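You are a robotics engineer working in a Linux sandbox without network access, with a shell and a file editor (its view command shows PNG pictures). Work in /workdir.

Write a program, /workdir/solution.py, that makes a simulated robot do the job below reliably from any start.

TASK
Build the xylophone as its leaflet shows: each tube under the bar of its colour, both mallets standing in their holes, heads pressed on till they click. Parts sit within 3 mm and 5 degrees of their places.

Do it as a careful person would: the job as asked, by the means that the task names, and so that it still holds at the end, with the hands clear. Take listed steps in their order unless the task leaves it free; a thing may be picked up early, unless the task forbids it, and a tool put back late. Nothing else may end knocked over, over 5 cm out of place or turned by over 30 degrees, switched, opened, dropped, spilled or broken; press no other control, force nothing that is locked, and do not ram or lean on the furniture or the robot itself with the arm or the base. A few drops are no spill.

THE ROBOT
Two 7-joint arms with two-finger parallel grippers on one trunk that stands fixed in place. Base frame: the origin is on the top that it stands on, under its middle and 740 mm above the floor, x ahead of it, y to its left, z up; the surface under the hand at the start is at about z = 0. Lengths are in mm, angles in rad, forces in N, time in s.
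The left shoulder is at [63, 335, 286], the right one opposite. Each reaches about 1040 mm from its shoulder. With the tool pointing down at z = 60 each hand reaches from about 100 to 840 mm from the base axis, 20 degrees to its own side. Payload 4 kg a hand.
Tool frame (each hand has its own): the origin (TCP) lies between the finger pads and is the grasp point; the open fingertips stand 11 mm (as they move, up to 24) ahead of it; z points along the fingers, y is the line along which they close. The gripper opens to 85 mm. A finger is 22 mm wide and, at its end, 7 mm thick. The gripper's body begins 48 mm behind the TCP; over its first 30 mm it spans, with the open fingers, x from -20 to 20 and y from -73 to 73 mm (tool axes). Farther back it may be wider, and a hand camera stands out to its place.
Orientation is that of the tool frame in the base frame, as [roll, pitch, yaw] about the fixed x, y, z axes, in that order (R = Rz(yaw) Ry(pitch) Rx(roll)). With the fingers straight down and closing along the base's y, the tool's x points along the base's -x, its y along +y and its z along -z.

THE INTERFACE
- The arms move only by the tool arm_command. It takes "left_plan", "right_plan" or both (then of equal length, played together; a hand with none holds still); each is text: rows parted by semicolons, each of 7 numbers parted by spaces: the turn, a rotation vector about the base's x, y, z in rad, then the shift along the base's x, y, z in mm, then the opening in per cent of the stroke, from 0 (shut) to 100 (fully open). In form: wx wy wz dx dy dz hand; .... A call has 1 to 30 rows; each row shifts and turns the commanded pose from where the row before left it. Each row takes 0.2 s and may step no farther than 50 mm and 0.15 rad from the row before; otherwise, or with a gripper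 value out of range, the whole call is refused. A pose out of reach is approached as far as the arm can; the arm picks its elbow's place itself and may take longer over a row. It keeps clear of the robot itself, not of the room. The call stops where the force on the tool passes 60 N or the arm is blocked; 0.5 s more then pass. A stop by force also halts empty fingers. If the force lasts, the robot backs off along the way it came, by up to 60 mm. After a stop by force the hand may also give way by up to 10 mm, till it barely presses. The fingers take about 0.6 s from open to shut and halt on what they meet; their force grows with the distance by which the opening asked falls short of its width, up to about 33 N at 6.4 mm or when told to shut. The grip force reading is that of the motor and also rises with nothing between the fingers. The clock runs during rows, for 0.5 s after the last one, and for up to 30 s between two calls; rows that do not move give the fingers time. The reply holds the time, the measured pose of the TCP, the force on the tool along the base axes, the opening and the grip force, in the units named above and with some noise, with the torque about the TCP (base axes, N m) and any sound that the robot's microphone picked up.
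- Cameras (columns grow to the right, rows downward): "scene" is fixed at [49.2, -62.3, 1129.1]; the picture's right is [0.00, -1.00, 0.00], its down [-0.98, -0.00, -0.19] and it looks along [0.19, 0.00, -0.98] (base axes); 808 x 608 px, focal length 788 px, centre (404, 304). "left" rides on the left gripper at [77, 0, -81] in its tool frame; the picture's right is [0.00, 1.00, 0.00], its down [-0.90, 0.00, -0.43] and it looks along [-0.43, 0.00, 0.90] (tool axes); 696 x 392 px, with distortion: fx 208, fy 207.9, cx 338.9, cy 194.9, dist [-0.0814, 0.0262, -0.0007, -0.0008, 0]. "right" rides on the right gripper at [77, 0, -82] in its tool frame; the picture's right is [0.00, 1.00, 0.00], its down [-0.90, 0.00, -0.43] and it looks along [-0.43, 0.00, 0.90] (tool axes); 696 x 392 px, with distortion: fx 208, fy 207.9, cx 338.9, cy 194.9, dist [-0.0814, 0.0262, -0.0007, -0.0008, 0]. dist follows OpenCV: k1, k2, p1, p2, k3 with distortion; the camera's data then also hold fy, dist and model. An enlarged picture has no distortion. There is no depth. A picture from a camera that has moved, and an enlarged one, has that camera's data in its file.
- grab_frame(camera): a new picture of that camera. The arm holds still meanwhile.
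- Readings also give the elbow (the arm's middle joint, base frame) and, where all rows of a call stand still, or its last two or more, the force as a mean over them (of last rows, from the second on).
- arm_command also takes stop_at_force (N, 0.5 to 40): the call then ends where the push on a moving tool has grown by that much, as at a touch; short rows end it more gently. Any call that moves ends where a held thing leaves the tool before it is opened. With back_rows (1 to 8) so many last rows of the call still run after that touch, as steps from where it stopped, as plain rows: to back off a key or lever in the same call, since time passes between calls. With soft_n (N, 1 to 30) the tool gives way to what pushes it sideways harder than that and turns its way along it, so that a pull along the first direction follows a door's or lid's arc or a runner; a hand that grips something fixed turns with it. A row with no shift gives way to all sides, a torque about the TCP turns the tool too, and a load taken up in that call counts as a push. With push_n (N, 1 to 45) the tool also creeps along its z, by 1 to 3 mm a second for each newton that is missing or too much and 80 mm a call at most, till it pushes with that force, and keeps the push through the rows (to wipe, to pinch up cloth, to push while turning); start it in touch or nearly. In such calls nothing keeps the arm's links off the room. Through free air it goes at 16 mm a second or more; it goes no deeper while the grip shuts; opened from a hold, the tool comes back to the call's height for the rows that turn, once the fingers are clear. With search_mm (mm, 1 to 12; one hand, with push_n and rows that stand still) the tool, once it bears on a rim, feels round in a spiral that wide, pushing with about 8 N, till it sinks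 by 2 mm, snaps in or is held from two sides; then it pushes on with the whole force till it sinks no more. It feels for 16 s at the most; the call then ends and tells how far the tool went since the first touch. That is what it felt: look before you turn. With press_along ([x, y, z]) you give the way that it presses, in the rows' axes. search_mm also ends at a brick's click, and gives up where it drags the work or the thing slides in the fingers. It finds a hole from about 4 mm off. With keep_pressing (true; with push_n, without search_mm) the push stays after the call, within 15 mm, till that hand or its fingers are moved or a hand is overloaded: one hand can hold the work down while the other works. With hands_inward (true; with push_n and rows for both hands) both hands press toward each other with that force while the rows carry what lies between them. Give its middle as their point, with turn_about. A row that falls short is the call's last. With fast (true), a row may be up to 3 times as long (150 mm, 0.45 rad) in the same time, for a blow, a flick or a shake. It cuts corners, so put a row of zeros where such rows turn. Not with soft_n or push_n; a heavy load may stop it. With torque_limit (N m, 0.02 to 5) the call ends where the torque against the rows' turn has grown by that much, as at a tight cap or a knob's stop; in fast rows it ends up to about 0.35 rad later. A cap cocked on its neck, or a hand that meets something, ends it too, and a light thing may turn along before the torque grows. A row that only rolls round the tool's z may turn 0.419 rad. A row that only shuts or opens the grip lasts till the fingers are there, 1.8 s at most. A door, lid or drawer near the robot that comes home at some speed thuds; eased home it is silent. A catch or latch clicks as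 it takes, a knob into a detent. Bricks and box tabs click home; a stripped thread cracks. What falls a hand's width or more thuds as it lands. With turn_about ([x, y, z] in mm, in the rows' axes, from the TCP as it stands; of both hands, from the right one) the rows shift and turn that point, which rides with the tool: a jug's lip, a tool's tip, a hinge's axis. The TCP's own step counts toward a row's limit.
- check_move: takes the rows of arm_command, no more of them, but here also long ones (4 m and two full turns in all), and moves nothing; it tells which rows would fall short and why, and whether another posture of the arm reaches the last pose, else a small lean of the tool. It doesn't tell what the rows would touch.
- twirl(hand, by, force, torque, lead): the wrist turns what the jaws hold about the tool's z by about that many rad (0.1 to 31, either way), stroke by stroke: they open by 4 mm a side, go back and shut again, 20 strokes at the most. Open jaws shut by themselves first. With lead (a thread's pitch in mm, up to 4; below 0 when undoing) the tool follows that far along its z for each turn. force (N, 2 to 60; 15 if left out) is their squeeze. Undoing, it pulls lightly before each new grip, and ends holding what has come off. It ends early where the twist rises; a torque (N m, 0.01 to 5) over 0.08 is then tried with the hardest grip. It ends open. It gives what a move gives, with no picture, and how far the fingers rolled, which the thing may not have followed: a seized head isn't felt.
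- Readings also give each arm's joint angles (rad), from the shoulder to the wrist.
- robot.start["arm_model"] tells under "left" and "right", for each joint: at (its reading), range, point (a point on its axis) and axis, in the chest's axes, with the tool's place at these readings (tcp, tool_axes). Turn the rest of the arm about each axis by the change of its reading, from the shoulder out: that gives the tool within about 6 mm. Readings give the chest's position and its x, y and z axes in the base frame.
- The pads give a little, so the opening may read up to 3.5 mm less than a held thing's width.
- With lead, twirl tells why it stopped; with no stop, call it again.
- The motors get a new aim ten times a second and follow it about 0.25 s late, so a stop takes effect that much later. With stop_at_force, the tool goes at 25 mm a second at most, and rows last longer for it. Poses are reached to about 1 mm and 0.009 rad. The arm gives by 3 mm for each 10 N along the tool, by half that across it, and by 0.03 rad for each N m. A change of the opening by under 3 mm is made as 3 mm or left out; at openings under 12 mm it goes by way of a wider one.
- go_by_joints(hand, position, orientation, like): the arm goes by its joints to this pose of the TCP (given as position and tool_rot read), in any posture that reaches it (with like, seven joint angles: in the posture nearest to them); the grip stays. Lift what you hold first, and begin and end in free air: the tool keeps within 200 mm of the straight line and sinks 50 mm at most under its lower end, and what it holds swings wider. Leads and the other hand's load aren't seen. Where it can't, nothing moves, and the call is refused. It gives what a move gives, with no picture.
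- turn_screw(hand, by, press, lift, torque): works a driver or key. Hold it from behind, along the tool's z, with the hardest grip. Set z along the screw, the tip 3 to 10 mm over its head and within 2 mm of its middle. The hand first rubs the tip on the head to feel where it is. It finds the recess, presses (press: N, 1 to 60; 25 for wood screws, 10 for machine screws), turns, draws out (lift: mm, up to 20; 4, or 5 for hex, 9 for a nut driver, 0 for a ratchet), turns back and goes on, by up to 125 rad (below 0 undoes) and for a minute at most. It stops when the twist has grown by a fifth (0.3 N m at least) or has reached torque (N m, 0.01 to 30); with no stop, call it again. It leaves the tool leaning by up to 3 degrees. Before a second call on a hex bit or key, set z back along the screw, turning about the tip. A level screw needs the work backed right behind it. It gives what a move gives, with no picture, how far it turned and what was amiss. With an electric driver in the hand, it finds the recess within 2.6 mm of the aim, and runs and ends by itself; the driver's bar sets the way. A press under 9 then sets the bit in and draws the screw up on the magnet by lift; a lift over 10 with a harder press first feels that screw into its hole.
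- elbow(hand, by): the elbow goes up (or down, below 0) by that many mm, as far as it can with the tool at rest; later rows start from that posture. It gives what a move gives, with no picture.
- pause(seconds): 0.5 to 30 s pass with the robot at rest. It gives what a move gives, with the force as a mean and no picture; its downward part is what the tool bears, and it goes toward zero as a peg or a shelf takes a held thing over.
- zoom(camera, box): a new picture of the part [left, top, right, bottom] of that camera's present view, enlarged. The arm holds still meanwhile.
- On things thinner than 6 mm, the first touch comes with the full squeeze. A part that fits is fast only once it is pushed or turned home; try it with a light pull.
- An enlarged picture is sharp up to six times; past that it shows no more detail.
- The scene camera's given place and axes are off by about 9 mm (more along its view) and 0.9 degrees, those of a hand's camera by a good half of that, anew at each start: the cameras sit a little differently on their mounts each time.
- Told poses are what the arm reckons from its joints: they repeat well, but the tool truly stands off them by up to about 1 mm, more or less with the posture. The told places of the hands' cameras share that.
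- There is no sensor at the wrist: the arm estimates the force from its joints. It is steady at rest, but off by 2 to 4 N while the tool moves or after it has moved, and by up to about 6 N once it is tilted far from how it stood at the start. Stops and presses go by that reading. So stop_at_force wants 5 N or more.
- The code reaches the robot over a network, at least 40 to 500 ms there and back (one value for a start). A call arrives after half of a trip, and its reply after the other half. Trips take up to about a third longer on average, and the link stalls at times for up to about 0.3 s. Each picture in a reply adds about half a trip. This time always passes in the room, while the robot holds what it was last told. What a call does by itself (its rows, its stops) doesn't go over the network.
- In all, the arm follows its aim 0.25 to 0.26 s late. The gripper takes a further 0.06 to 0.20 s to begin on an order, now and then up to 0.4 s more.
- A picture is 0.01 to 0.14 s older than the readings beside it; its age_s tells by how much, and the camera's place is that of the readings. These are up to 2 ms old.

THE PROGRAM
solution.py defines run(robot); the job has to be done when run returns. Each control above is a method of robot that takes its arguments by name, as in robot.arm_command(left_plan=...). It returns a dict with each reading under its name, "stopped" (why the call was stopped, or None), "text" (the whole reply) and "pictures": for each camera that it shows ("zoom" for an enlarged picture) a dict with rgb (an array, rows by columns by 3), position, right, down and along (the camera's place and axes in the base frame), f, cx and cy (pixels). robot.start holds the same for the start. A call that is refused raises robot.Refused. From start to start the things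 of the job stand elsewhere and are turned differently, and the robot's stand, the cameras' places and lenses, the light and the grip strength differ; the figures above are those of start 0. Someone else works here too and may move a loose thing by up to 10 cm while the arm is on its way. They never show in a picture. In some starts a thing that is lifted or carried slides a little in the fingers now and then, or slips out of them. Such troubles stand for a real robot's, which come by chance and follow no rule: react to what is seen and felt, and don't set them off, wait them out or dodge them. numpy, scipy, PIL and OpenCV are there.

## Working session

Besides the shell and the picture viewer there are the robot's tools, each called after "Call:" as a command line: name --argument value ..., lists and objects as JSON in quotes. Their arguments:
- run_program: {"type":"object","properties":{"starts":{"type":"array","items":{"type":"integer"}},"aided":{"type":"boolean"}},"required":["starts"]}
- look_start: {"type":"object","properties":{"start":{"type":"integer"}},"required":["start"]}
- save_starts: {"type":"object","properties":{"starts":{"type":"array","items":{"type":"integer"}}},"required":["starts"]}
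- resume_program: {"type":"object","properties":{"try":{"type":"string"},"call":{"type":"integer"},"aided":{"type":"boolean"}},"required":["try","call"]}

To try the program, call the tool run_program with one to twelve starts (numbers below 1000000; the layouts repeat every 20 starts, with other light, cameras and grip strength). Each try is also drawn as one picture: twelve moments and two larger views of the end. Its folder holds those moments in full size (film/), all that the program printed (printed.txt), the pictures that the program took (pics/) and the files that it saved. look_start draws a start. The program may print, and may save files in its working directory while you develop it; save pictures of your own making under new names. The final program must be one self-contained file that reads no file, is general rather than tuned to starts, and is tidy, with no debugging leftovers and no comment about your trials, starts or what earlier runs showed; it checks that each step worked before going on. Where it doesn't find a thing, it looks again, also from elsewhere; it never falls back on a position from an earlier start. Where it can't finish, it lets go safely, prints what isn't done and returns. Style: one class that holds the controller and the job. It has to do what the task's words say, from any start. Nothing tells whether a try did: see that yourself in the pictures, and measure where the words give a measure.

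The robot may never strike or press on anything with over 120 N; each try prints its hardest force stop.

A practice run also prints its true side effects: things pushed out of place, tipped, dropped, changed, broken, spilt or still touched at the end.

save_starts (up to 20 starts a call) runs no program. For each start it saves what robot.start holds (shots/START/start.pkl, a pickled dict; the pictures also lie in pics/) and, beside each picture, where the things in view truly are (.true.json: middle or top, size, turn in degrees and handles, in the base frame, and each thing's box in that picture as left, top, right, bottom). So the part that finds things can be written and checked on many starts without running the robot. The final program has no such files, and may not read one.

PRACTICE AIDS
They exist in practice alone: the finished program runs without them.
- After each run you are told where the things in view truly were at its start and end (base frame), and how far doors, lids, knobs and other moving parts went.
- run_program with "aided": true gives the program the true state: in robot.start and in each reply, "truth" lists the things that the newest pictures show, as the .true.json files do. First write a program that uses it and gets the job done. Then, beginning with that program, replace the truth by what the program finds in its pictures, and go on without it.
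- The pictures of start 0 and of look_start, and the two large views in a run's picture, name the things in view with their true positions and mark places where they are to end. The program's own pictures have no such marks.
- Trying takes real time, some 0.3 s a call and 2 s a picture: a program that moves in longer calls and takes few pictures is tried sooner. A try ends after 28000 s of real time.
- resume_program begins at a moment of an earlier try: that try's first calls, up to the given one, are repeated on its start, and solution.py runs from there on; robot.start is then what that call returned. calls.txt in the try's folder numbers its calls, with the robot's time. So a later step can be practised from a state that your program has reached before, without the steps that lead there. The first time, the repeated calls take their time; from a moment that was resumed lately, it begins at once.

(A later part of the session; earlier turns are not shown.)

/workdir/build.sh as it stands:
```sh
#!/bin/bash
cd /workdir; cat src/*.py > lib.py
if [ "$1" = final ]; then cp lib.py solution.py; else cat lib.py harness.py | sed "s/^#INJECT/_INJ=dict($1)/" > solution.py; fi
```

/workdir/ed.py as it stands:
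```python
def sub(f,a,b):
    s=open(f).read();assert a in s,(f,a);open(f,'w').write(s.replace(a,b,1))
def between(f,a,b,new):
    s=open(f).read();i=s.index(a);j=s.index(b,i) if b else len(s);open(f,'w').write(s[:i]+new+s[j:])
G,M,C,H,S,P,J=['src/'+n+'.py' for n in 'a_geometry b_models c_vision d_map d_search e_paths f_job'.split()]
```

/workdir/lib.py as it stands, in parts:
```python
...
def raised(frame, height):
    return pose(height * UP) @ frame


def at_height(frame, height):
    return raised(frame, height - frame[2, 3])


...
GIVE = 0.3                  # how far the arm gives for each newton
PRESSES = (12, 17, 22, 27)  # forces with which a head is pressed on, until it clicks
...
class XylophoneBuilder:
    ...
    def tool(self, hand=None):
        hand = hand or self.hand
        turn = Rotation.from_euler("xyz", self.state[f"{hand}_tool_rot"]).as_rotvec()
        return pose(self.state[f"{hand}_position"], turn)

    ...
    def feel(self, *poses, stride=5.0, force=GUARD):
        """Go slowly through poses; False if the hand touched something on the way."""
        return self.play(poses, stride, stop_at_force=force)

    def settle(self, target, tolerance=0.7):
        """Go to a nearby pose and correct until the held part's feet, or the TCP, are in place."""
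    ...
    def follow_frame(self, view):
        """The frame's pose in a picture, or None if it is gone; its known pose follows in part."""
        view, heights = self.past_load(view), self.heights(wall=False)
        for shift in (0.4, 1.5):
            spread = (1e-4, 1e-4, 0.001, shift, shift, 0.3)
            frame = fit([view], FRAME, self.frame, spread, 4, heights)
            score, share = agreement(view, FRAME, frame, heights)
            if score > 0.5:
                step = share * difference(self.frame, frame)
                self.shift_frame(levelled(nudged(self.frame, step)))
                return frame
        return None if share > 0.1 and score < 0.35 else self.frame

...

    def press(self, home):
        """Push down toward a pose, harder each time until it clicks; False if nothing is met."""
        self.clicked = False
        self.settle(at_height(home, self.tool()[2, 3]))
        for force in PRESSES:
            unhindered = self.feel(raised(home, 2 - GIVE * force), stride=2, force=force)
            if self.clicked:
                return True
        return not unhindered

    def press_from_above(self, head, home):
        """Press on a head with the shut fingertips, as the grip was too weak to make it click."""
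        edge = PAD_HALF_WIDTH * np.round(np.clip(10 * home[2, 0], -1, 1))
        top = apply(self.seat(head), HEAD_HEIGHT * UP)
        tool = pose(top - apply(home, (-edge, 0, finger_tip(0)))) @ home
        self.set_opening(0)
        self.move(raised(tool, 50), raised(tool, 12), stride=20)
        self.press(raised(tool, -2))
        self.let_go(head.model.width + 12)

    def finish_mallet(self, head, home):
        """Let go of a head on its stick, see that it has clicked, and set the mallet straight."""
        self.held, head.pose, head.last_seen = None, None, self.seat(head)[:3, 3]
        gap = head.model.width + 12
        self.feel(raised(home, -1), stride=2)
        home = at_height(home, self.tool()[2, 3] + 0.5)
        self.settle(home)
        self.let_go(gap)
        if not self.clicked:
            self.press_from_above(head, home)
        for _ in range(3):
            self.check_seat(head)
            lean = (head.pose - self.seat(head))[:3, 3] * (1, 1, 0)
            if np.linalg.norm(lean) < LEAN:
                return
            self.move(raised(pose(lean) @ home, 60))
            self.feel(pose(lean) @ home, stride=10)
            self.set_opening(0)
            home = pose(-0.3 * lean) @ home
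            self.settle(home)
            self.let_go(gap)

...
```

```bash
cd /workdir && sed -n 1050,1075p runs/031_start299/log.txt | cut -c1-230; echo; sed -n 1118,1133p runs/031_start299/log.txt | cut -c1-230; echo; cat > hz.py <<'EOF'
import glob,re,collections,pickle
C=collections.Counter()
for d in sorted(glob.glob('runs/0[23]*_start*')):
    try: L=open(d+'/log.txt').read()
    except: continue
    last={}
    for m in re.finditer(r'TRUE mallet head \[([-\d.]+), ([-\d.]+), ([-\d.]+)\]',L):
        x,y,z=map(float,m.groups())
        if 195<z<208: last[round(x/30)]=z
    for z in last.values():
        C[z]+=1
        if z>200: print(d,z)
print(sorted(C.items()))
EOF
python hz.py
```

```text
1047.8   fit slides head view139 at [ 347.2 -124.2  230.9] d [-0.     0.002  0.   ] [ 2.   1.2 -1.5] agree 0.81 0.64
1047.8   fit follow_stick stick view139 at [ 346.3 -125.1   31. ] d [0.001 0.003 0.   ] [-0.1  0.   0. ] agree 0.97 0.20
1047.8   > enter second head <352.5 -121.1 231.6|29 25> 0
1047.8    #512 arm r 3  [352.3, -121.2, 235.7] F [-1.9, 1.3, -0.3] gap 24.8 E604 q 0.0 0.7 -1.0 1.5 0.4 1.6 -0.6 
1050.2    #513 arm r 6 {'stop_at_force': 8.0} [352.9, -120.8, 226.8] F [-1.5, 0.8, 6.2] gap 24.8 E601 q 0.0 0.7 -1.0 1.5 0.4 1.6 -0.6 
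1052.3   < enter True
1052.3   > press <351.4 -122.4 218.1|29 25>
1052.3    #514 arm r 2  [351.3, -122.1, 226.6] F [-1.6, 0.9, 3.7] gap 24.8 E603 q 0.0 0.7 -1.0 1.5 0.4 1.6 -0.6 
1053.6    #515 arm r 6 {'stop_at_force': 12} [351.1, -121.8, 221.9] F [-0.2, 0.9, -0.6] gap 24.8 E602 q 0.0 0.7 -1.0 1.5 0.4 1.6 -0.6 heard: snap | stopped in row 6 (right hand): 
1056.1   < press True
1056.1   > finish_mallet second head <351.4 -122.4 218.1|29 25>
1056.1    #516 arm r 3 {'stop_at_force': 8.0} [351.7, -122.7, 220.0] F [-0.6, 0.6, 4.6] gap 24.8 E601 q 0.0 0.7 -1.0 1.5 0.4 1.6 -0.6 
1057.6    #517 arm r 2  [351.2, -123.0, 220.3] F [0.1, 1.1, 0.5] gap 24.8 E602 q 0.0 0.7 -1.0 1.5 0.4 1.6 -0.6 
1059.0    > let_go 37.00
1059.0     #518 arm r 1  [351.2, -123.0, 220.2] F [0.1, 1.7, -0.3] gap 36.7 E602 q 0.0 0.7 -1.0 1.5 0.4 1.6 -0.5 
1060.3     #519 arm r 4  [351.5, -123.1, 244.6] F [2.0, 1.5, 0.0] gap 36.7 E609 q 0.0 0.7 -1.0 1.5 0.4 1.7 -0.5 
1062.1     #520 arm r 4  [352.0, -123.4, 314.7] F [0.4, -0.2, -0.4] gap 36.7 E626 q 0.0 0.6 -1.0 1.3 0.3 1.8 -0.5 
1063.9       TRUE mallet stick [347.0, -125.0, 116.0] 154.0 0
1063.9       TRUE mallet head [347.0, -125.0, 201.0] -165.0 1
1063.9    fit follow_frame frame view140 at [378.3  -9.8  -0. ] d [-0.  0. -0.] [-0.   0.2 -0. ] agree 0.91 0.02
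1063.9    > sits second head [view140]
1063.9     fit sits head view140 at [ 347.9 -124.4  189.9] d [-0.005  0.011  0.   ] [1.5 0.7 2.4] agree 0.86 1.00
1063.9    < sits True
1063.9  > look_for first head
1063.9   > travel <499.3 -288.5 242.1|5 0>
1063.9    #523 arm r 9  [499.2, -288.6, 241.6] F [0.3, -0.8, 0.7] gap 85.2 E649 q -0.5 0.5 -0.9 1.6 0.5 1.2 -0.4 

1166.1   > plan first head
1166.1   < plan {hand=right take={tool=<467.4 -298.0 32.2|70 5> width=25.00 gap=32.00 room=1.40 cost=1.51} leave={tool=<415.6 -144.1 197.5|0 57> goal=<410.5 -125.0 187.5|0 57> drop=0 cost=0.35} cost=4.85}
1166.1   > travel <467.4 -298.0 152.2|70 5>
1166.1    #558 arm r 30  [464.3, -299.2, 153.1] F [-0.8, 0.8, 1.1] gap 85.2 E579 q -0.7 0.8 -1.2 1.8 0.7 1.2 0.3 
1178.4    #559 arm r 3  [467.0, -296.8, 152.3] F [-0.8, 0.9, 0.5] gap 85.2 E568 q -0.7 0.8 -1.2 1.8 0.8 1.2 0.4 
1180.0   > find_parts [view152]
1180.0   < find_parts []
1180.0   fit confirm head view152 at [ 461.6 -310.4   12.8] d [-0.001  0.    -0.003] [-0.8 -3.7  0.3] agree 0.43 1.00
1180.0   #561 arm r 6  [469.3, -301.7, 61.7] F [-0.3, 0.2, 0.3] gap 31.6 E526 q -0.6 1.0 -1.1 1.8 0.9 1.1 0.3 
1183.1   fit confirm head view153 at [ 461.4 -310.4   14.2] d [ 0.002 -0.001  0.008] [-0.2  0.   1.7] agree 0.33 1.00
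1183.1   > let_go 32.00
1183.1    #563 arm r 1  [469.4, -301.8, 62.0] F [-0.3, 0.2, 0.3] gap 31.6 E525 q -0.6 1.0 -1.1 1.9 0.9 1.1 0.3 
1185.0    #564 arm r 4  [471.6, -302.3, 87.7] F [-0.5, 0.5, 0.2] gap 31.6 E540 q -0.6 0.9 -1.1 1.8 0.9 1.1 0.4 
1186.7    #565 arm r 4  [471.1, -301.6, 157.8] F [-0.4, 0.8, -1.2] gap 31.6 E571 q -0.7 0.8 -1.2 1.7 0.8 1.3 0.4 
1188.5   !! take RuntimeError('the first head is not where it was')
1188.5  > look_for first head

runs/031_start299 201.0
[(199.0, 119), (200.0, 15), (201.0, 1)]
```

```bash
cd /workdir && sed -n 512,521p runs/031_start299/calls.txt | cut -c1-160; cat > solution.py <<'EOF'
def run(robot):
    def show(r):
        print(r['right_position'], r['right_wrist_force'], r['right_finger_gap'], r['stopped'], [l for l in r['text'].split('\n') if 'heard' in l])
        z = robot.zoom(camera='right', box=[200, 150, 500, 390])
        print([(t['name'], t['centre'], t.get('tilt')) for t in z.get('truth') or [] if 'mallet' in t['name']])
    show(robot.pause(seconds=0.5))
    for f in (8, 12, 17, 22):
        show(robot.arm_command(right_plan='; '.join(['0 0 0 0 0 -2 0'] * int(f * .15 + 1)), stop_at_force=f))
        show(robot.arm_command(right_plan='0 0 0 0 0 0 0'))
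EOF
```

```text
512 1050.2 s arm_command
513 1052.3 s arm_command
514 1053.6 s arm_command
515 1056.1 s arm_command
516 1057.6 s arm_command
517 1059.0 s arm_command
518 1060.3 s arm_command
519 1062.1 s arm_command
520 1063.9 s arm_command
521 1064.4 s zoom
```

Call:
resume_program --try "031_start299" --call 517 --aided true

```text
start 299: the program ran to its end; ended at 1077 s after 18 calls; force stops 0; side effects: xylo head1 is still touched; picture: runs/032_start299/film.png
truly, at the start (base frame, mm): red resonator tube middle [347.0, -208.0, 37.0], turned 143.0 degrees; red-dot bar middle [377.0, 293.0, 6.0], turned -92.0 degrees; orange resonator tube middle [219.0, 57.0, 33.0], turned 89.0 degrees; orange-dot bar middle [494.0, 86.0, 6.0], turned 10.0 degrees; yellow resonator tube middle [194.0, -271.0, 29.0], turned 144.0 degrees; yellow-dot bar middle [418.0, 417.0, 6.0], turned -86.0 degrees; green resonator tube middle [285.0, -279.0, 24.0], turned -34.0 degrees; green-dot bar middle [214.0, 181.0, 6.0], turned 70.0 degrees; blue resonator tube middle [157.0, -117.0, 21.0], turned -37.0 degrees; blue-dot bar middle [406.0, 354.0, 6.0], turned -80.0 degrees; mallet stick middle [461.0, -294.0, 19.0], turned -108.0 degrees; mallet stick middle [446.0, -340.0, 19.0], turned -108.0 degrees; mallet head middle [421.0, -221.0, 12.0], turned 159.0 degrees; mallet head middle [265.0, -344.0, 12.0], turned 165.0 degrees; xylophone leaflet middle [634.0, 37.0, 133.0], turned -90.0 degrees; xylophone frame middle [378.0, -10.0, 57.0], turned -90.0 degrees
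truly, at the end (base frame, mm): red resonator tube middle [378.0, 96.0, 51.0], turned 142.0 degrees; red-dot bar middle [379.0, 95.0, 100.0], turned -90.0 degrees; orange resonator tube middle [378.0, 53.0, 55.0], turned 90.0 degrees; orange-dot bar middle [378.0, 54.0, 100.0], turned 90.0 degrees; yellow resonator tube middle [378.0, 11.0, 59.0], turned 97.0 degrees; yellow-dot bar middle [379.0, 11.0, 100.0], turned -90.0 degrees; green resonator tube middle [378.0, -31.0, 64.0], turned -104.0 degrees; green-dot bar middle [378.0, -31.0, 100.0], turned -90.0 degrees; blue resonator tube middle [379.0, -73.0, 67.0], turned 11.0 degrees; blue-dot bar middle [378.0, -72.0, 100.0], turned -90.0 degrees; mallet stick middle [410.0, -125.0, 116.0], turned 71.0 degrees; mallet stick middle [346.0, -125.0, 116.0], turned 156.0 degrees; mallet head middle [466.0, -298.0, 17.0], turned -19.0 degrees; mallet head middle [346.0, -124.0, 198.0], turned -162.0 degrees; xylophone frame middle [378.0, -10.0, 57.0], turned -90.0 degrees; stick rest middle [453.0, -317.0, 10.0], turned -108.0 degrees
truly, parts that move: brown pizza-style box right front ear turns from 90 (shut) to 0 (open) degrees: -0 at the start, -0 to -0 on the way, -0 at the end; brown pizza-style box right side turns from 90 (shut) to 0 (open) degrees: 0 at the start, 0 to 0 on the way, 0 at the end; brown pizza-style box left front ear turns from 90 (shut) to 0 (open) degrees: -0 at the start, -0 to -0 on the way, -0 at the end; brown pizza-style box front wall turns from 90 (shut) to 0 (open) degrees: -0 at the start, -0 to -0 on the way, -0 at the end; brown pizza-style box wall top turns from 90 (shut) to 0 (open) degrees: -0 at the start, -0 to -0 on the way, -0 at the end; brown pizza-style box inner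 wall turns from 90 (shut) to 0 (open) degrees: -0 at the start, -0 to -0 on the way, -0 at the end
[350.9, -123.2, 220.3] [-0.1, 1.1, 0.3] 24.8 None []
[('mallet stick', [410.0, -125.0, 116.0], 0), ('mallet stick', [346.0, -126.0, 116.0], 1), ('mallet head', [466.0, -298.0, 17.0], 89), ('mallet head', [344.0, -126.0, 201.0], 0)]
[351.5, -122.7, 219.1] [0.2, 0.9, 7.7] 24.8 None []
[('mallet stick', [410.0, -125.0, 116.0], 0), ('mallet stick', [346.0, -126.0, 116.0], 1), ('mallet head', [466.0, -298.0, 17.0], 89), ('mallet head', [345.0, -126.0, 200.0], 0)]
[351.5, -122.7, 219.0] [0.2, 0.8, 7.8] 24.8 None []
[('mallet stick', [410.0, -125.0, 116.0], 0), ('mallet stick', [346.0, -126.0, 116.0], 1), ('mallet head', [466.0, -298.0, 17.0], 89), ('mallet head', [345.0, -126.0, 200.0], 0)]
[351.7, -122.1, 218.1] [-0.4, 0.8, 13.6] 24.8 None []
[('mallet stick', [410.0, -125.0, 116.0], 0), ('mallet stick', [346.0, -125.0, 116.0], 0), ('mallet head', [466.0, -298.0, 17.0], 89), ('mallet head', [345.0, -125.0, 199.0], 0)]
[351.8, -122.0, 218.1] [-0.4, 0.6, 13.8] 24.8 None []
[('mallet stick', [410.0, -125.0, 116.0], 0), ('mallet stick', [346.0, -125.0, 116.0], 0), ('mallet head', [466.0, -298.0, 17.0], 89), ('mallet head', [345.0, -125.0, 199.0], 0)]
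[352.2, -121.2, 217.5] [-0.2, 1.5, 27.5] 24.8 None []
[('mallet stick', [410.0, -125.0, 116.0], 0), ('mallet stick', [346.0, -125.0, 116.0], 0), ('mallet head', [466.0, -298.0, 17.0], 89), ('mallet head', [346.0, -125.0, 198.0], 0)]
[352.1, -121.2, 217.5] [-0.5, 1.5, 27.2] 24.8 None []
[('mallet stick', [410.0, -125.0, 116.0], 0), ('mallet stick', [346.0, -125.0, 116.0], 0), ('mallet head', [466.0, -298.0, 17.0], 89), ('mallet head', [346.0, -125.0, 198.0], 0)]
[352.1, -121.3, 210.2] [-1.2, 0.8, 29.5] 24.8 None []
[('mallet stick', [410.0, -125.0, 116.0], 0), ('mallet stick', [346.0, -125.0, 116.0], 0), ('mallet head', [466.0, -298.0, 17.0], 89), ('mallet head', [346.0, -125.0, 198.0], 0)]
[352.2, -121.2, 210.2] [-1.2, 0.8, 29.6] 24.8 None []
[('mallet stick', [410.0, -125.0, 116.0], 0), ('mallet stick', [346.0, -125.0, 116.0], 0), ('mallet head', [466.0, -298.0, 17.0], 89), ('mallet head', [346.0, -124.0, 198.0], 0)]
```

```bash
cd /workdir && cat > p6.py <<'EOF'
from ed import *
sub(J,"return None if share > 0.1 and score < 0.35 else self.frame","return None if score < min(0.35, 3.5 * share) else self.frame")
between(J,"    def press(self, home):","    def press_from_above",'''    def press(self, home):
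        """Push down, ever harder until it clicks and then right home; False if nothing is met."""
        self.clicked = False
        self.settle(at_height(home, self.tool()[2, 3]))
        for force in PRESSES:
            unhindered = self.feel(raised(home, 2 - GIVE * force), stride=2, force=force)
            if self.clicked:
                self.feel(raised(home, -GIVE * PRESSES[0]), stride=2, force=PRESSES[0])
                return True
        return not unhindered

''')
sub(J,'''        self.feel(raised(home, -1), stride=2)
        home = at_height''','''        home = at_height''')
EOF
python p6.py && ./build.sh "weak=(1,.25)" && python lint.py && awk 'length>100' lib.py
```

```text
unused top {'run'}
unused methods {'__init__'}
undefined self set() unused self set() clash set()
unused local supposing {'self'}
[]
```

Call:
run_program --starts '[307,308,309,310,311,312,313,314]' --aided true

```text
start 307: the program ran to its end; ended at 732 s after 425 calls; force stops 0; side effects: none; picture: runs/033_start307/film.png
truly, at the start (base frame, mm): red resonator tube middle [376.0, -258.0, 37.0], turned -170.0 degrees; red-dot bar middle [438.0, 239.0, 6.0], turned -90.0 degrees; orange resonator tube middle [193.0, -420.0, 33.0], turned -157.0 degrees; orange-dot bar middle [151.0, -65.0, 6.0], turned 127.0 degrees; yellow resonator tube middle [142.0, -205.0, 29.0], turned 12.0 degrees; yellow-dot bar middle [450.0, 364.0, 6.0], turned -92.0 degrees; green resonator tube middle [300.0, -272.0, 24.0], turned 161.0 degrees; green-dot bar middle [258.0, 127.0, 6.0], turned -73.0 degrees; blue resonator tube middle [576.0, -337.0, 21.0], turned 102.0 degrees; blue-dot bar middle [237.0, 261.0, 6.0], turned -90.0 degrees; mallet stick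 middle [339.0, -373.0, 19.0], turned -76.0 degrees; mallet stick middle [350.0, -420.0, 19.0], turned -77.0 degrees; mallet head middle [212.0, -192.0, 12.0], turned 59.0 degrees; mallet head middle [221.0, -291.0, 12.0], turned -43.0 degrees; xylophone leaflet middle [535.0, -77.0, 133.0], turned -84.0 degrees; stick rest middle [344.0, -396.0, 10.0], turned -76.0 degrees
truly, at the end (base frame, mm): red resonator tube middle [328.0, 45.0, 51.0], turned -126.0 degrees; red-dot bar middle [328.0, 45.0, 100.0], turned -90.0 degrees; orange resonator tube middle [328.0, 3.0, 55.0], turned -39.0 degrees; orange-dot bar middle [329.0, 3.0, 100.0], turned -90.0 degrees; yellow resonator tube middle [328.0, -39.0, 59.0], turned 1.0 degrees; yellow-dot bar middle [329.0, -39.0, 100.0], turned -90.0 degrees; green resonator tube middle [328.0, -81.0, 64.0], turned 104.0 degrees; green-dot bar middle [328.0, -81.0, 100.0], turned -90.0 degrees; blue resonator tube middle [328.0, -123.0, 67.0], turned -151.0 degrees; blue-dot bar middle [328.0, -123.0, 100.0], turned -90.0 degrees; mallet stick middle [296.0, -174.0, 116.0], turned 176.0 degrees; mallet stick middle [361.0, -175.0, 116.0], turned 139.0 degrees; mallet head middle [360.0, -175.0, 199.0], turned -31.0 degrees; mallet head middle [296.0, -174.0, 199.0], turned -43.0 degrees; brown pizza-style box front wall middle [195.0, -650.0, 2.0], turned to -0.0 degrees (shut 90.0, open 0.0); yellow plug middle [173.0, 574.0, 6.0], turned 148.0 degrees
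truly, parts that move: brown pizza-style box front wall turns from 90 (shut) to 0 (open) degrees: -0 at the start, -0 to -0 on the way, -0 at the end; brown pizza-style box wall top turns from 90 (shut) to 0 (open) degrees: -0 at the start, -0 to -0 on the way, -0 at the end; brown pizza-style box left front ear turns from 90 (shut) to 0 (open) degrees: -0 at the start, -0 to -0 on the way, -0 at the end; brown pizza-style box inner wall turns from 90 (shut) to 0 (open) degrees: -0 at the start, -0 to -0 on the way, -0 at the end
The xylophone is built.

start 308: the program ran to its end; ended at 676 s after 401 calls; force stops 0; side effects: none; picture: runs/033_start308/film.png
truly, at the start (base frame, mm): red resonator tube middle [200.0, -675.0, 37.0], turned -89.0 degrees; red-dot bar middle [384.0, -7.0, 6.0], turned -88.0 degrees; orange resonator tube middle [392.0, -512.0, 33.0], turned 80.0 degrees; orange-dot bar middle [219.0, -128.0, 6.0], turned 98.0 degrees; yellow resonator tube middle [267.0, -499.0, 29.0], turned -160.0 degrees; yellow-dot bar middle [357.0, 128.0, 6.0], turned -87.0 degrees; green resonator tube middle [173.0, -266.0, 24.0], turned -142.0 degrees; green-dot bar middle [353.0, -60.0, 6.0], turned -87.0 degrees; blue resonator tube middle [318.0, -715.0, 21.0], turned 59.0 degrees; blue-dot bar middle [349.0, 61.0, 6.0], turned -89.0 degrees; mallet stick middle [357.0, -602.0, 19.0], turned -79.0 degrees; mallet stick middle [366.0, -650.0, 19.0], turned -80.0 degrees; mallet head middle [448.0, -708.0, 12.0], turned -100.0 degrees; mallet head middle [230.0, -599.0, 12.0], turned 44.0 degrees; brown pizza-style box inner wall middle [195.0, -841.0, 2.0], turned to -0.0 degrees (shut 90.0, open 0.0); stick rest middle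 [361.0, -626.0, 10.0], turned -80.0 degrees
truly, at the end (base frame, mm): red resonator tube middle [329.0, -205.0, 51.0], turned 42.0 degrees; red-dot bar middle [329.0, -205.0, 100.0], turned -90.0 degrees; orange resonator tube middle [329.0, -246.0, 55.0], turned 167.0 degrees; orange-dot bar middle [329.0, -247.0, 100.0], turned 90.0 degrees; yellow resonator tube middle [328.0, -289.0, 59.0], turned -41.0 degrees; yellow-dot bar middle [329.0, -289.0, 100.0], turned -90.0 degrees; green resonator tube middle [329.0, -331.0, 64.0], turned -167.0 degrees; green-dot bar middle [329.0, -330.0, 100.0], turned -90.0 degrees; blue resonator tube middle [329.0, -373.0, 67.0], turned 104.0 degrees; blue-dot bar middle [329.0, -373.0, 100.0], turned -90.0 degrees; mallet stick middle [296.0, -426.0, 116.0], turned 26.0 degrees; mallet stick middle [361.0, -425.0, 116.0], turned 63.0 degrees; mallet head middle [361.0, -425.0, 199.0], turned 49.0 degrees; mallet head middle [296.0, -426.0, 199.0], turned 118.0 degrees; brown pizza-style box inner wall middle [195.0, -841.0, 2.0], turned to -0.0 degrees (shut 90.0, open 0.0); stick rest middle [361.0, -626.0, 10.0], turned -80.0 degrees
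truly, parts that move: brown pizza-style box inner wall turns from 90 (shut) to 0 (open) degrees: -0 at the start, -0 to -0 on the way, -0 at the end; brown pizza-style box left front ear turns from 90 (shut) to 0 (open) degrees: -0 at the start, -0 to -0 on the way, -0 at the end
The xylophone is built.

start 309: the program ran to its end; ended at 651 s after 426 calls; force stops 0; side effects: none; picture: runs/033_start309/film.png
truly, at the start (base frame, mm): red resonator tube middle [603.0, -374.0, 37.0], turned -6.0 degrees; red-dot bar middle [298.0, 192.0, 6.0], turned -84.0 degrees; orange resonator tube middle [165.0, -371.0, 33.0], turned 152.0 degrees; orange-dot bar middle [159.0, -22.0, 6.0], turned 1.0 degrees; yellow resonator tube middle [421.0, -333.0, 29.0], turned -3.0 degrees; yellow-dot bar middle [486.0, 319.0, 6.0], turned -93.0 degrees; green resonator tube middle [241.0, -73.0, 24.0], turned 29.0 degrees; green-dot bar middle [375.0, 85.0, 6.0], turned -109.0 degrees; blue resonator tube middle [267.0, -313.0, 21.0], turned -92.0 degrees; blue-dot bar middle [394.0, 265.0, 6.0], turned -86.0 degrees; mallet stick middle [428.0, -429.0, 19.0], turned -76.0 degrees; mallet stick middle [441.0, -476.0, 19.0], turned -76.0 degrees; mallet head middle [168.0, -245.0, 12.0], turned 31.0 degrees; mallet head middle [331.0, -333.0, 12.0], turned 117.0 degrees; xylophone frame middle [378.0, -110.0, 57.0], turned -90.0 degrees; stick rest middle [434.0, -453.0, 10.0], turned -76.0 degrees
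truly, at the end (base frame, mm): red resonator tube middle [377.0, -5.0, 51.0], turned 132.0 degrees; red-dot bar middle [378.0, -6.0, 100.0], turned -90.0 degrees; orange resonator tube middle [378.0, -47.0, 55.0], turned -98.0 degrees; orange-dot bar middle [379.0, -47.0, 100.0], turned 90.0 degrees; yellow resonator tube middle [378.0, -89.0, 59.0], turned 56.0 degrees; yellow-dot bar middle [378.0, -89.0, 100.0], turned -90.0 degrees; green resonator tube middle [378.0, -131.0, 64.0], turned 29.0 degrees; green-dot bar middle [378.0, -131.0, 100.0], turned -90.0 degrees; blue resonator tube middle [378.0, -173.0, 67.0], turned 0.0 degrees; blue-dot bar middle [378.0, -173.0, 100.0], turned 90.0 degrees; mallet stick middle [346.0, -225.0, 116.0], turned -179.0 degrees; mallet stick middle [410.0, -225.0, 116.0], turned 140.0 degrees; mallet head middle [410.0, -225.0, 199.0], turned 1.0 degrees; mallet head middle [346.0, -225.0, 199.0], turned 161.0 degrees; brown pizza-style box right front ear middle [127.0, -701.0, 2.0], turned to -0.0 degrees (shut 90.0, open 0.0); brown pizza-style box inner wall middle [245.0, -641.0, 2.0], turned to -0.0 degrees (shut 90.0, open 0.0)
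truly, parts that move: brown pizza-style box right front ear turns from 90 (shut) to 0 (open) degrees: -0 at the start, -0 to -0 on the way, -0 at the end; brown pizza-style box inner wall turns from 90 (shut) to 0 (open) degrees: -0 at the start, -0 to -0 on the way, -0 at the end; brown pizza-style box left front ear turns from 90 (shut) to 0 (open) degrees: -0 at the start, -0 to -0 on the way, -0 at the end
The xylophone is built.

start 310: the program ran to its end; ended at 715 s after 446 calls; force stops 0; side effects: none; picture: runs/033_start310/film.png
truly, at the start (base frame, mm): red resonator tube middle [551.0, -389.0, 37.0], turned -80.0 degrees; red-dot bar middle [398.0, 287.0, 6.0], turned -93.0 degrees; orange resonator tube middle [453.0, -203.0, 33.0], turned 138.0 degrees; orange-dot bar middle [363.0, 178.0, 6.0], turned -84.0 degrees; yellow resonator tube middle [476.0, -117.0, 29.0], turned 105.0 degrees; yellow-dot bar middle [195.0, 255.0, 6.0], turned -107.0 degrees; green resonator tube middle [381.0, -194.0, 24.0], turned 165.0 degrees; green-dot bar middle [397.0, 232.0, 6.0], turned -91.0 degrees; blue resonator tube middle [312.0, -186.0, 21.0], turned 81.0 degrees; blue-dot bar middle [474.0, 385.0, 6.0], turned 83.0 degrees; mallet stick middle [408.0, -326.0, 19.0], turned -90.0 degrees; mallet stick middle [408.0, -374.0, 19.0], turned -90.0 degrees; mallet head middle [200.0, -53.0, 12.0], turned -30.0 degrees; mallet head middle [551.0, -269.0, 12.0], turned 163.0 degrees; xylophone frame middle [378.0, -10.0, 57.0], turned -90.0 degrees; xylophone leaflet middle [632.0, -10.0, 133.0], turned -90.0 degrees
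truly, at the end (base frame, mm): red resonator tube middle [378.0, 94.0, 51.0], turned -15.0 degrees; red-dot bar middle [379.0, 94.0, 100.0], turned -90.0 degrees; orange resonator tube middle [379.0, 53.0, 55.0], turned 135.0 degrees; orange-dot bar middle [378.0, 52.0, 100.0], turned -90.0 degrees; yellow resonator tube middle [378.0, 11.0, 59.0], turned 61.0 degrees; yellow-dot bar middle [379.0, 11.0, 100.0], turned -90.0 degrees; green resonator tube middle [378.0, -31.0, 64.0], turned 165.0 degrees; green-dot bar middle [379.0, -31.0, 100.0], turned -90.0 degrees; blue resonator tube middle [378.0, -73.0, 67.0], turned 128.0 degrees; blue-dot bar middle [379.0, -74.0, 100.0], turned 90.0 degrees; mallet stick middle [346.0, -125.0, 116.0], turned 176.0 degrees; mallet stick middle [411.0, -125.0, 116.0], turned 56.0 degrees; mallet head middle [411.0, -124.0, 199.0], turned -60.0 degrees; mallet head middle [346.0, -125.0, 199.0], turned 117.0 degrees; brown pizza-style box right front ear middle [127.0, -601.0, 2.0], turned to -0.0 degrees (shut 90.0, open 0.0); brown pizza-style box right side middle [127.0, -703.0, 2.0], turned to 0.0 degrees (shut 90.0, open 0.0)
truly, parts that move: brown pizza-style box right front ear turns from 90 (shut) to 0 (open) degrees: -0 at the start, -0 to -0 on the way, -0 at the end; brown pizza-style box right side turns from 90 (shut) to 0 (open) degrees: 0 at the start, 0 to 0 on the way, 0 at the end; brown pizza-style box left front ear turns from 90 (shut) to 0 (open) degrees: -0 at the start, -0 to -0 on the way, -0 at the end; brown pizza-style box front wall turns from 90 (shut) to 0 (open) degrees: -0 at the start, -0 to -0 on the way, -0 at the end; brown pizza-style box wall top turns from 90 (shut) to 0 (open)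 degrees: -0 at the start, -0 to -0 on the way, -0 at the end; brown pizza-style box inner wall turns from 90 (shut) to 0 (open) degrees: -0 at the start, -0 to -0 on the way, -0 at the end
Setback: the blue bar slipped out.
The xylophone is built.

start 311: the program ran to its end; ended at 666 s after 418 calls; force stops 0; side effects: none; picture: runs/033_start311/film.png
truly, at the start (base frame, mm): red resonator tube middle [416.0, -562.0, 37.0], turned 70.0 degrees; red-dot bar middle [433.0, -58.0, 6.0], turned -92.0 degrees; orange resonator tube middle [224.0, -474.0, 33.0], turned 17.0 degrees; orange-dot bar middle [331.0, -183.0, 6.0], turned -86.0 degrees; yellow resonator tube middle [145.0, -550.0, 29.0], turned 117.0 degrees; yellow-dot bar middle [295.0, 65.0, 6.0], turned -89.0 degrees; green resonator tube middle [244.0, -704.0, 24.0], turned 77.0 degrees; green-dot bar middle [342.0, -107.0, 6.0], turned -92.0 degrees; blue resonator tube middle [506.0, -722.0, 21.0], turned -171.0 degrees; blue-dot bar middle [354.0, 7.0, 6.0], turned -86.0 degrees; mallet stick middle [369.0, -669.0, 19.0], turned -89.0 degrees; mallet stick middle [370.0, -718.0, 19.0], turned -89.0 degrees; mallet head middle [294.0, -545.0, 12.0], turned 176.0 degrees; mallet head middle [343.0, -580.0, 12.0], turned 131.0 degrees; stick rest middle [370.0, -693.0, 10.0], turned -89.0 degrees; brown pizza-style box inner wall middle [195.0, -891.0, 2.0], turned to -0.0 degrees (shut 90.0, open 0.0)
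truly, at the end (base frame, mm): red resonator tube middle [328.0, -255.0, 51.0], turned 165.0 degrees; red-dot bar middle [329.0, -255.0, 100.0], turned -90.0 degrees; orange resonator tube middle [329.0, -296.0, 55.0], turned 105.0 degrees; orange-dot bar middle [328.0, -296.0, 100.0], turned -90.0 degrees; yellow resonator tube middle [328.0, -339.0, 59.0], turned -165.0 degrees; yellow-dot bar middle [328.0, -339.0, 100.0], turned -90.0 degrees; green resonator tube middle [329.0, -381.0, 64.0], turned 85.0 degrees; green-dot bar middle [328.0, -380.0, 100.0], turned -90.0 degrees; blue resonator tube middle [328.0, -423.0, 67.0], turned -143.0 degrees; blue-dot bar middle [329.0, -423.0, 100.0], turned -91.0 degrees; mallet stick middle [297.0, -475.0, 116.0], turned 29.0 degrees; mallet stick middle [360.0, -476.0, 116.0], turned 19.0 degrees; mallet head middle [297.0, -475.0, 199.0], turned -95.0 degrees; mallet head middle [360.0, -476.0, 199.0], turned 160.0 degrees
truly, parts that move: brown pizza-style box inner wall turns from 90 (shut) to 0 (open) degrees: -0 at the start, -0 to -0 on the way, -0 at the end; brown pizza-style box left front ear turns from 90 (shut) to 0 (open) degrees: -0 at the start, -0 to -0 on the way, -0 at the end
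Setback: the green tube is not where it was.
The xylophone is built.

start 312: the program ran to its end; ended at 760 s after 412 calls; force stops 0; side effects: none; picture: runs/033_start312/film.png
truly, at the start (base frame, mm): red resonator tube middle [183.0, -208.0, 37.0], turned 95.0 degrees; red-dot bar middle [329.0, 197.0, 6.0], turned 95.0 degrees; orange resonator tube middle [229.0, -439.0, 33.0], turned -84.0 degrees; orange-dot bar middle [341.0, 66.0, 6.0], turned -95.0 degrees; yellow resonator tube middle [191.0, -303.0, 29.0], turned -40.0 degrees; yellow-dot bar middle [451.0, 319.0, 6.0], turned -79.0 degrees; green resonator tube middle [250.0, -254.0, 24.0], turned -134.0 degrees; green-dot bar middle [365.0, 132.0, 6.0], turned -92.0 degrees; blue resonator tube middle [488.0, -295.0, 21.0], turned -96.0 degrees; blue-dot bar middle [398.0, 249.0, 6.0], turned -89.0 degrees; mallet stick middle [432.0, -428.0, 19.0], turned -83.0 degrees; mallet stick middle [438.0, -476.0, 19.0], turned -83.0 degrees; mallet head middle [241.0, -136.0, 12.0], turned 157.0 degrees; mallet head middle [420.0, -337.0, 12.0], turned -137.0 degrees; xylophone frame middle [378.0, -110.0, 57.0], turned -90.0 degrees; xylophone leaflet middle [627.0, -86.0, 133.0], turned -89.0 degrees
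truly, at the end (base frame, mm): red resonator tube middle [379.0, -6.0, 51.0], turned 136.0 degrees; red-dot bar middle [379.0, -5.0, 100.0], turned 89.0 degrees; orange resonator tube middle [379.0, -47.0, 55.0], turned 6.0 degrees; orange-dot bar middle [378.0, -47.0, 100.0], turned -90.0 degrees; yellow resonator tube middle [379.0, -89.0, 59.0], turned -8.0 degrees; yellow-dot bar middle [378.0, -89.0, 100.0], turned -91.0 degrees; green resonator tube middle [378.0, -131.0, 64.0], turned -121.0 degrees; green-dot bar middle [378.0, -132.0, 100.0], turned -90.0 degrees; blue resonator tube middle [378.0, -173.0, 67.0], turned -83.0 degrees; blue-dot bar middle [379.0, -173.0, 100.0], turned -90.0 degrees; mallet stick middle [346.0, -224.0, 116.0], turned 175.0 degrees; mallet stick middle [410.0, -225.0, 116.0], turned 133.0 degrees; mallet head middle [346.0, -224.0, 199.0], turned 51.0 degrees; mallet head middle [410.0, -225.0, 199.0], turned -122.0 degrees; brown pizza-style box right front ear middle [127.0, -701.0, 2.0], turned to -0.0 degrees (shut 90.0, open 0.0); brown pizza-style box inner wall middle [245.0, -641.0, 2.0], turned to -0.0 degrees (shut 90.0, open 0.0)
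truly, parts that move: brown pizza-style box right front ear turns from 90 (shut) to 0 (open) degrees: -0 at the start, -0 to -0 on the way, -0 at the end; brown pizza-style box inner wall turns from 90 (shut) to 0 (open) degrees: -0 at the start, -0 to -0 on the way, -0 at the end; brown pizza-style box left front ear turns from 90 (shut) to 0 (open) degrees: -0 at the start, -0 to -0 on the way, -0 at the end
Setback: the second stick does not sit.
The xylophone is built.

start 313: the program ran to its end; ended at 613 s after 423 calls; force stops 0; side effects: none; picture: runs/033_start313/film.png
truly, at the start (base frame, mm): red resonator tube middle [434.0, -199.0, 37.0], turned -28.0 degrees; red-dot bar middle [419.0, 301.0, 6.0], turned -89.0 degrees; orange resonator tube middle [487.0, -93.0, 33.0], turned 131.0 degrees; orange-dot bar middle [201.0, 99.0, 6.0], turned -61.0 degrees; yellow resonator tube middle [169.0, -140.0, 29.0], turned 32.0 degrees; yellow-dot bar middle [364.0, 423.0, 6.0], turned -83.0 degrees; green resonator tube middle [230.0, -107.0, 24.0], turned 178.0 degrees; green-dot bar middle [290.0, 234.0, 6.0], turned -84.0 degrees; blue resonator tube middle [372.0, -326.0, 21.0], turned 12.0 degrees; blue-dot bar middle [371.0, 360.0, 6.0], turned -88.0 degrees; mallet stick middle [510.0, -332.0, 19.0], turned -88.0 degrees; mallet stick middle [512.0, -380.0, 19.0], turned -88.0 degrees; mallet head middle [278.0, -275.0, 12.0], turned 76.0 degrees; mallet head middle [341.0, -197.0, 12.0], turned 46.0 degrees; stick rest middle [511.0, -356.0, 10.0], turned -88.0 degrees; xylophone frame middle [378.0, -10.0, 57.0], turned -90.0 degrees
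truly, at the end (base frame, mm): red resonator tube middle [378.0, 95.0, 51.0], turned 15.0 degrees; red-dot bar middle [379.0, 95.0, 100.0], turned -90.0 degrees; orange resonator tube middle [378.0, 53.0, 55.0], turned 162.0 degrees; orange-dot bar middle [378.0, 52.0, 100.0], turned -90.0 degrees; yellow resonator tube middle [378.0, 11.0, 59.0], turned 32.0 degrees; yellow-dot bar middle [378.0, 11.0, 100.0], turned -90.0 degrees; green resonator tube middle [378.0, -31.0, 64.0], turned 176.0 degrees; green-dot bar middle [378.0, -30.0, 100.0], turned -90.0 degrees; blue resonator tube middle [378.0, -73.0, 67.0], turned 44.0 degrees; blue-dot bar middle [378.0, -73.0, 100.0], turned -90.0 degrees; mallet stick middle [410.0, -126.0, 116.0], turned 57.0 degrees; mallet stick middle [346.0, -125.0, 116.0], turned 16.0 degrees; mallet head middle [410.0, -126.0, 199.0], turned 76.0 degrees; mallet head middle [346.0, -125.0, 199.0], turned -90.0 degrees; brown pizza-style box right front ear middle [127.0, -601.0, 2.0], turned to -0.0 degrees (shut 90.0, open 0.0); brown pizza-style box right side middle [127.0, -703.0, 2.0], turned to 0.0 degrees (shut 90.0, open 0.0)
truly, parts that move: brown pizza-style box right front ear turns from 90 (shut) to 0 (open) degrees: -0 at the start, -0 to -0 on the way, -0 at the end; brown pizza-style box right side turns from 90 (shut) to 0 (open) degrees: 0 at the start, 0 to 0 on the way, 0 at the end; brown pizza-style box left front ear turns from 90 (shut) to 0 (open) degrees: -0 at the start, -0 to -0 on the way, -0 at the end; brown pizza-style box front wall turns from 90 (shut) to 0 (open) degrees: -0 at the start, -0 to -0 on the way, -0 at the end; brown pizza-style box wall top turns from 90 (shut) to 0 (open) degrees: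 -0 at the start, -0 to -0 on the way, -0 at the end; brown pizza-style box inner wall turns from 90 (shut) to 0 (open) degrees: -0 at the start, -0 to -0 on the way, -0 at the end
The xylophone is built.

start 314: the program ran to its end; ended at 799 s after 491 calls; force stops 0; side effects: none; picture: runs/033_start314/film.png
truly, at the start (base frame, mm): red resonator tube middle [436.0, -755.0, 37.0], turned -68.0 degrees; red-dot bar middle [246.0, -170.0, 6.0], turned 89.0 degrees; orange resonator tube middle [369.0, -719.0, 33.0], turned 77.0 degrees; orange-dot bar middle [252.0, -277.0, 6.0], turned -94.0 degrees; yellow resonator tube middle [75.0, -511.0, 29.0], turned 173.0 degrees; yellow-dot bar middle [322.0, -44.0, 6.0], turned -90.0 degrees; green resonator tube middle [-4.0, -602.0, 24.0], turned 108.0 degrees; green-dot bar middle [269.0, -219.0, 6.0], turned -91.0 degrees; blue resonator tube middle [113.0, -561.0, 21.0], turned -96.0 degrees; blue-dot bar middle [135.0, -87.0, 6.0], turned 103.0 degrees; mallet stick middle [213.0, -752.0, 19.0], turned -119.0 degrees; mallet stick middle [190.0, -795.0, 19.0], turned -119.0 degrees; mallet head middle [333.0, -820.0, 12.0], turned -154.0 degrees; mallet head middle [310.0, -673.0, 12.0], turned 2.0 degrees; blue patch lead middle [332.0, 79.0, 3.0]; stick rest middle [201.0, -774.0, 10.0], turned -119.0 degrees
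truly, at the end (base frame, mm): red resonator tube middle [228.0, -355.0, 51.0], turned 25.0 degrees; red-dot bar middle [229.0, -355.0, 100.0], turned 90.0 degrees; orange resonator tube middle [228.0, -397.0, 55.0], turned 64.0 degrees; orange-dot bar middle [229.0, -398.0, 100.0], turned -90.0 degrees; yellow resonator tube middle [229.0, -439.0, 59.0], turned -71.0 degrees; yellow-dot bar middle [228.0, -439.0, 100.0], turned -90.0 degrees; green resonator tube middle [228.0, -481.0, 64.0], turned 170.0 degrees; green-dot bar middle [228.0, -481.0, 100.0], turned -91.0 degrees; blue resonator tube middle [228.0, -523.0, 67.0], turned -108.0 degrees; blue-dot bar middle [228.0, -523.0, 100.0], turned 90.0 degrees; mallet stick middle [196.0, -576.0, 116.0], turned 28.0 degrees; mallet stick middle [261.0, -576.0, 116.0], turned 4.0 degrees; mallet head middle [261.0, -576.0, 199.0], turned -139.0 degrees; mallet head middle [196.0, -576.0, 199.0], turned 2.0 degrees; xylophone frame middle [228.0, -460.0, 57.0], turned -90.0 degrees; stick rest middle [201.0, -773.0, 10.0], turned -118.0 degrees
truly, parts that move: brown pizza-style box inner wall turns from 90 (shut) to 0 (open) degrees: -0 at the start, -0 to -0 on the way, -0 at the end; brown pizza-style box wall top turns from 90 (shut) to 0 (open) degrees: -0 at the start, -0 to -0 on the way, -0 at the end; brown pizza-style box left front ear turns from 90 (shut) to 0 (open) degrees: -0 at the start, -0 to -0 on the way, -0 at the end
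Setback: the green bar is not where it was.
Setback: the green bar is not where it was.
The xylophone is built.
```

```bash
cd /workdir; for d in runs/033_start*; do echo "== $d"; awk '/> press /{p=1} /< press /{p=0} /INJECT|press_from_above/{print} p&&/stop_at_force/{print}' $d/log.txt | sed 's/gap.*q [-0-9. ]*//' | cut -c1-170; done | head -90; grep -c leant runs/033_*/log.txt | tr '\n' ' '; grep -B8 -m1 "!! take" runs/033_start314/log.txt | cut -c1-200;  grep -n "!! take" runs/033_start314/log.txt
```

```text
== runs/033_start307
 626.9   INJECT weak
 628.1    #360 arm l 5 {'stop_at_force': 8} [364.5, -170.5, 224.3] F [-1.9, 1.8, 2.9] stopped in row 5 (left hand): 
 635.6    > press_from_above first head <364.5 -170.3 224.8|45 25>
 639.8      #368 arm l 8 {'stop_at_force': 12} [359.5, -175.8, 241.3] F [-2.4, 1.4, 11.2] 
 642.1      #369 arm l 5 {'stop_at_force': 17} [359.7, -174.5, 236.4] F [-1.1, 0.7, 17.4] heard: snap
 643.9      #370 arm l 1 {'stop_at_force': 12} [360.1, -175.5, 236.3] F [-1.6, 0.0, 19.0] 
 689.7    #403 arm l 6 {'stop_at_force': 12} [302.2, -172.3, 223.7] F [-1.4, 2.3, 12.3] 
 691.6    #404 arm l 4 {'stop_at_force': 17} [302.7, -172.0, 219.1] F [-1.1, 1.8, 17.3] heard: snap
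 693.1    #405 arm l 1 {'stop_at_force': 12} [302.6, -172.4, 219.0] F [-1.2, 1.8, 20.1] 
== runs/033_start308
 594.7    #349 arm r 5 {'stop_at_force': 12} [361.0, -426.9, 224.6] F [0.9, -0.4, 14.5] 
 596.5    #350 arm r 2 {'stop_at_force': 17} [360.5, -426.4, 220.3] F [0.8, 0.6, 10.8] heard: snap
 597.6    #351 arm r 1 {'stop_at_force': 12} [360.5, -425.5, 220.4] F [0.8, 0.5, 13.8] 
 631.5   INJECT weak
 632.7    #374 arm r 5 {'stop_at_force': 8} [296.0, -425.5, 223.1] F [0.7, 1.2, 2.5] stopped in row 5 (right hand): 
 640.2    > press_from_above second head <295.4 -425.3 223.6|14 0>
 644.5      #382 arm r 8 {'stop_at_force': 12} [295.7, -424.9, 238.6] F [0.0, 1.0, 0.6] stopped in row 8 (right hand): 
 646.9      #383 arm r 5 {'stop_at_force': 17} [295.5, -425.6, 233.9] F [1.6, 0.8, 9.1] heard: snap
 648.6      #384 arm r 1 {'stop_at_force': 12} [296.2, -425.7, 233.7] F [1.5, 1.1, 13.2] 
== runs/033_start309
 577.4   INJECT weak
 578.4    #372 arm r 5 {'stop_at_force': 8} [417.6, -216.6, 222.2] F [0.7, 0.9, -1.8] stopped in row 5 (right hand): 
 584.9    > press_from_above first head <417.4 -216.8 222.7|45 39>
 588.7      #380 arm r 8 {'stop_at_force': 12} [414.7, -220.0, 240.1] F [1.1, 0.6, -1.8] stopped in row 8 (right hand): 
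 591.0      #381 arm r 5 {'stop_at_force': 17} [415.2, -219.7, 235.7] F [1.7, 1.9, 8.5] heard: snap
 592.5      #382 arm r 1 {'stop_at_force': 12} [415.1, -219.2, 235.5] F [1.5, 1.9, 11.8] 
 620.3    #406 arm r 5 {'stop_at_force': 12} [348.6, -222.7, 224.1] F [0.4, 0.0, -1.0] stopped in row 5 (right hand): 
 622.0    #407 arm r 5 {'stop_at_force': 17} [347.5, -222.1, 220.4] F [1.1, -0.2, 7.2] heard: snap
 623.6    #408 arm r 1 {'stop_at_force': 12} [347.7, -222.3, 219.9] F [1.3, -0.1, 9.8] 
== runs/033_start310
 628.1    #389 arm r 6 {'stop_at_force': 12} [412.7, -125.7, 223.9] F [0.1, 2.8, 14.6] 
 629.9    #390 arm r 5 {'stop_at_force': 17} [411.2, -125.4, 219.3] F [0.1, 2.3, 20.0] heard: snap
 631.6    #391 arm r 1 {'stop_at_force': 12} [411.6, -125.6, 219.2] F [-0.3, 2.3, 22.0] 
 678.0    #426 arm r 6 {'stop_at_force': 12} [347.2, -125.9, 224.1] F [0.7, 1.2, -0.4] stopped in row 6 (right hand): 
 680.1    #427 arm r 4 {'stop_at_force': 17} [347.3, -125.5, 220.1] F [0.0, 0.8, 9.8] heard: snap
 681.6    #428 arm r 1 {'stop_at_force': 12} [347.5, -125.8, 219.8] F [-0.4, 0.3, 12.0] 
== runs/033_start311
 585.7   INJECT weak
 586.8    #363 arm r 5 {'stop_at_force': 8} [362.0, -474.4, 224.8] F [2.2, 0.4, 0.9] stopped in row 5 (right hand): 
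 593.8    > press_from_above first head <361.2 -474.4 225.3|-15 0>
 597.9      #371 arm r 8 {'stop_at_force': 12} [361.6, -475.6, 239.1] F [2.1, -0.8, 2.3] stopped in row 8 (right hand): 
 600.3      #372 arm r 5 {'stop_at_force': 17} [361.7, -474.8, 234.1] F [1.8, -0.5, 12.8] heard: snap
 602.0      #373 arm r 1 {'stop_at_force': 12} [361.9, -475.2, 233.9] F [1.8, -0.5, 17.0] 
 635.4    #398 arm r 5 {'stop_at_force': 12} [297.7, -474.7, 224.1] F [2.0, 0.9, 3.5] stopped in row 5 (right hand): 
 637.5    #399 arm r 4 {'stop_at_force': 17} [297.8, -475.3, 219.8] F [2.3, 0.1, 11.9] heard: snap
 639.0    #400 arm r 1 {'stop_at_force': 12} [298.0, -475.8, 219.6] F [2.2, 0.6, 14.1] 
== runs/033_start312
 666.9    #360 arm r 6 {'stop_at_force': 12} [409.3, -226.8, 224.1] F [-0.1, -0.9, 1.4] stopped in row 6 (right hand): 
 669.2    #361 arm r 4 {'stop_at_force': 17} [409.4, -225.9, 219.7] F [0.9, -0.5, 10.3] heard: snap
 670.9    #362 arm r 1 {'stop_at_force': 12} [409.3, -226.7, 219.7] F [1.2, 0.4, 11.6] 
 717.0    #391 arm r 5 {'stop_at_force': 12} [355.9, -223.5, 221.4] F [-1.8, -0.9, 0.9] stopped in row 5 (right hand): 
 719.1    #392 arm r 4 {'stop_at_force': 17} [356.9, -223.3, 216.8] F [-0.1, -0.5, 9.7] heard: snap
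 720.7    #393 arm r 1 {'stop_at_force': 12} [356.5, -223.8, 216.7] F [-0.9, 0.0, 10.6] 
== runs/033_start313
 506.6    #349 arm r 6 {'stop_at_force': 12} [416.6, -124.2, 223.3] F [-1.2, -0.5, 2.9] stopped in row 6 (right hand): 
 508.9    #350 arm r 4 {'stop_at_force': 17} [416.0, -123.9, 222.3] F [-0.8, -0.6, 15.1] 
 510.2    #351 arm r 5 {'stop_at_force': 22} [416.2, -124.3, 217.5] F [-0.3, -0.3, 23.4] heard: snap
 511.8    #352 arm r 1 {'stop_at_force': 12} [416.2, -124.3, 217.4] F [-0.3, -0.2, 23.6] 
 578.5    #403 arm r 6 {'stop_at_force': 12} [346.3, -124.4, 223.7] F [-0.2, -0.6, 15.3] 
 580.2    #404 arm r 2 {'stop_at_force': 17} [346.4, -125.1, 219.7] F [0.3, -0.5, 14.6] heard: snap
 581.2    #405 arm r 1 {'stop_at_force': 12} [346.1, -124.8, 219.6] F [0.8, -0.3, 17.8] 
== runs/033_start314
 735.9    #445 arm r 6 {'stop_at_force': 12} [260.1, -575.9, 224.5] F [-0.6, -1.0, -0.5] stopped in row 6 (right hand): 
 738.2    #446 arm r 4 {'stop_at_force': 17} [259.8, -574.5, 220.7] F [0.7, -0.9, 7.4] heard: snap
 739.6    #447 arm r 1 {'stop_at_force': 12} [259.6, -575.3, 220.2] F [1.1, -0.4, 10.8] 
 768.1    #471 arm r 5 {'stop_at_force': 12} [195.3, -577.0, 224.5] F [0.2, -2.0, 9.7] 
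 769.8    #472 arm r 2 {'stop_at_force': 17} [195.8, -576.3, 220.1] F [1.3, -2.0, 9.2] heard: snap
 770.8    #473 arm r 1 {'stop_at_force': 12} [195.9, -576.2, 220.0] F [1.2, -2.4, 12.5] 
runs/033_start307/log.txt:0 runs/033_start308/log.txt:0 runs/033_start309/log.txt:0 runs/033_start310/log.txt:0 runs/033_start311/log.txt:0 runs/033_start312/log.txt:0 runs/033_start313/log.txt:0 runs/033_start314/log.txt:0  525.7   #309 arm r 6  [200.7, 11.0, 59.4] F [0.1, -1.0, -2.5] gap 47.9 E550 q 0.6 0.9 -0.8 1.7 0.5 1.1 -0.8 
 528.0   fit confirm bar view83 at [196.2   6.5  -0. ] d [ 0.    -0.    -0.008] [-0.7 -0.5  0. ] agree 0.83 1.00
 528.0   #311 arm r 8 {'stop_at_force': 8.0} [200.7, 11.0, 29.0] F [0.9, -0.8, -0.9] gap 47.9 E534 q 0.6 1.0 -0.8 1.8 0.5 1.0 -0.8 
 530.6   fit confirm bar view84 at [196.9   6.9   0. ] d [ 0. -0.  0.] [0.8 0.4 0. ] agree 0.49 1.00
 530.6   > let_go 48.00
 530.6    #313 arm r 1  [200.7, 10.8, 29.0] F [0.9, -0.9, -0.9] gap 47.9 E534 q 0.6 1.0 -0.8 1.8 0.5 1.0 -0.8 
 531.8    #314 arm r 4  [200.5, 10.8, 54.1] F [-1.0, -0.9, -0.7] gap 47.9 E546 q 0.6 0.9 -0.8 1.8 0.5 1.1 -0.8 
 533.2    #315 arm r 4  [200.3, 10.7, 124.0] F [0.7, -0.2, -1.6] gap 47.9 E585 q 0.6 0.8 -0.9 1.7 0.4 1.2 -0.8 
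 534.7   !! take RuntimeError('the green bar is not where it was')
655: 534.7   !! take RuntimeError('the green bar is not where it was')
697: 571.8   !! take RuntimeError('the green bar is not where it was')
```

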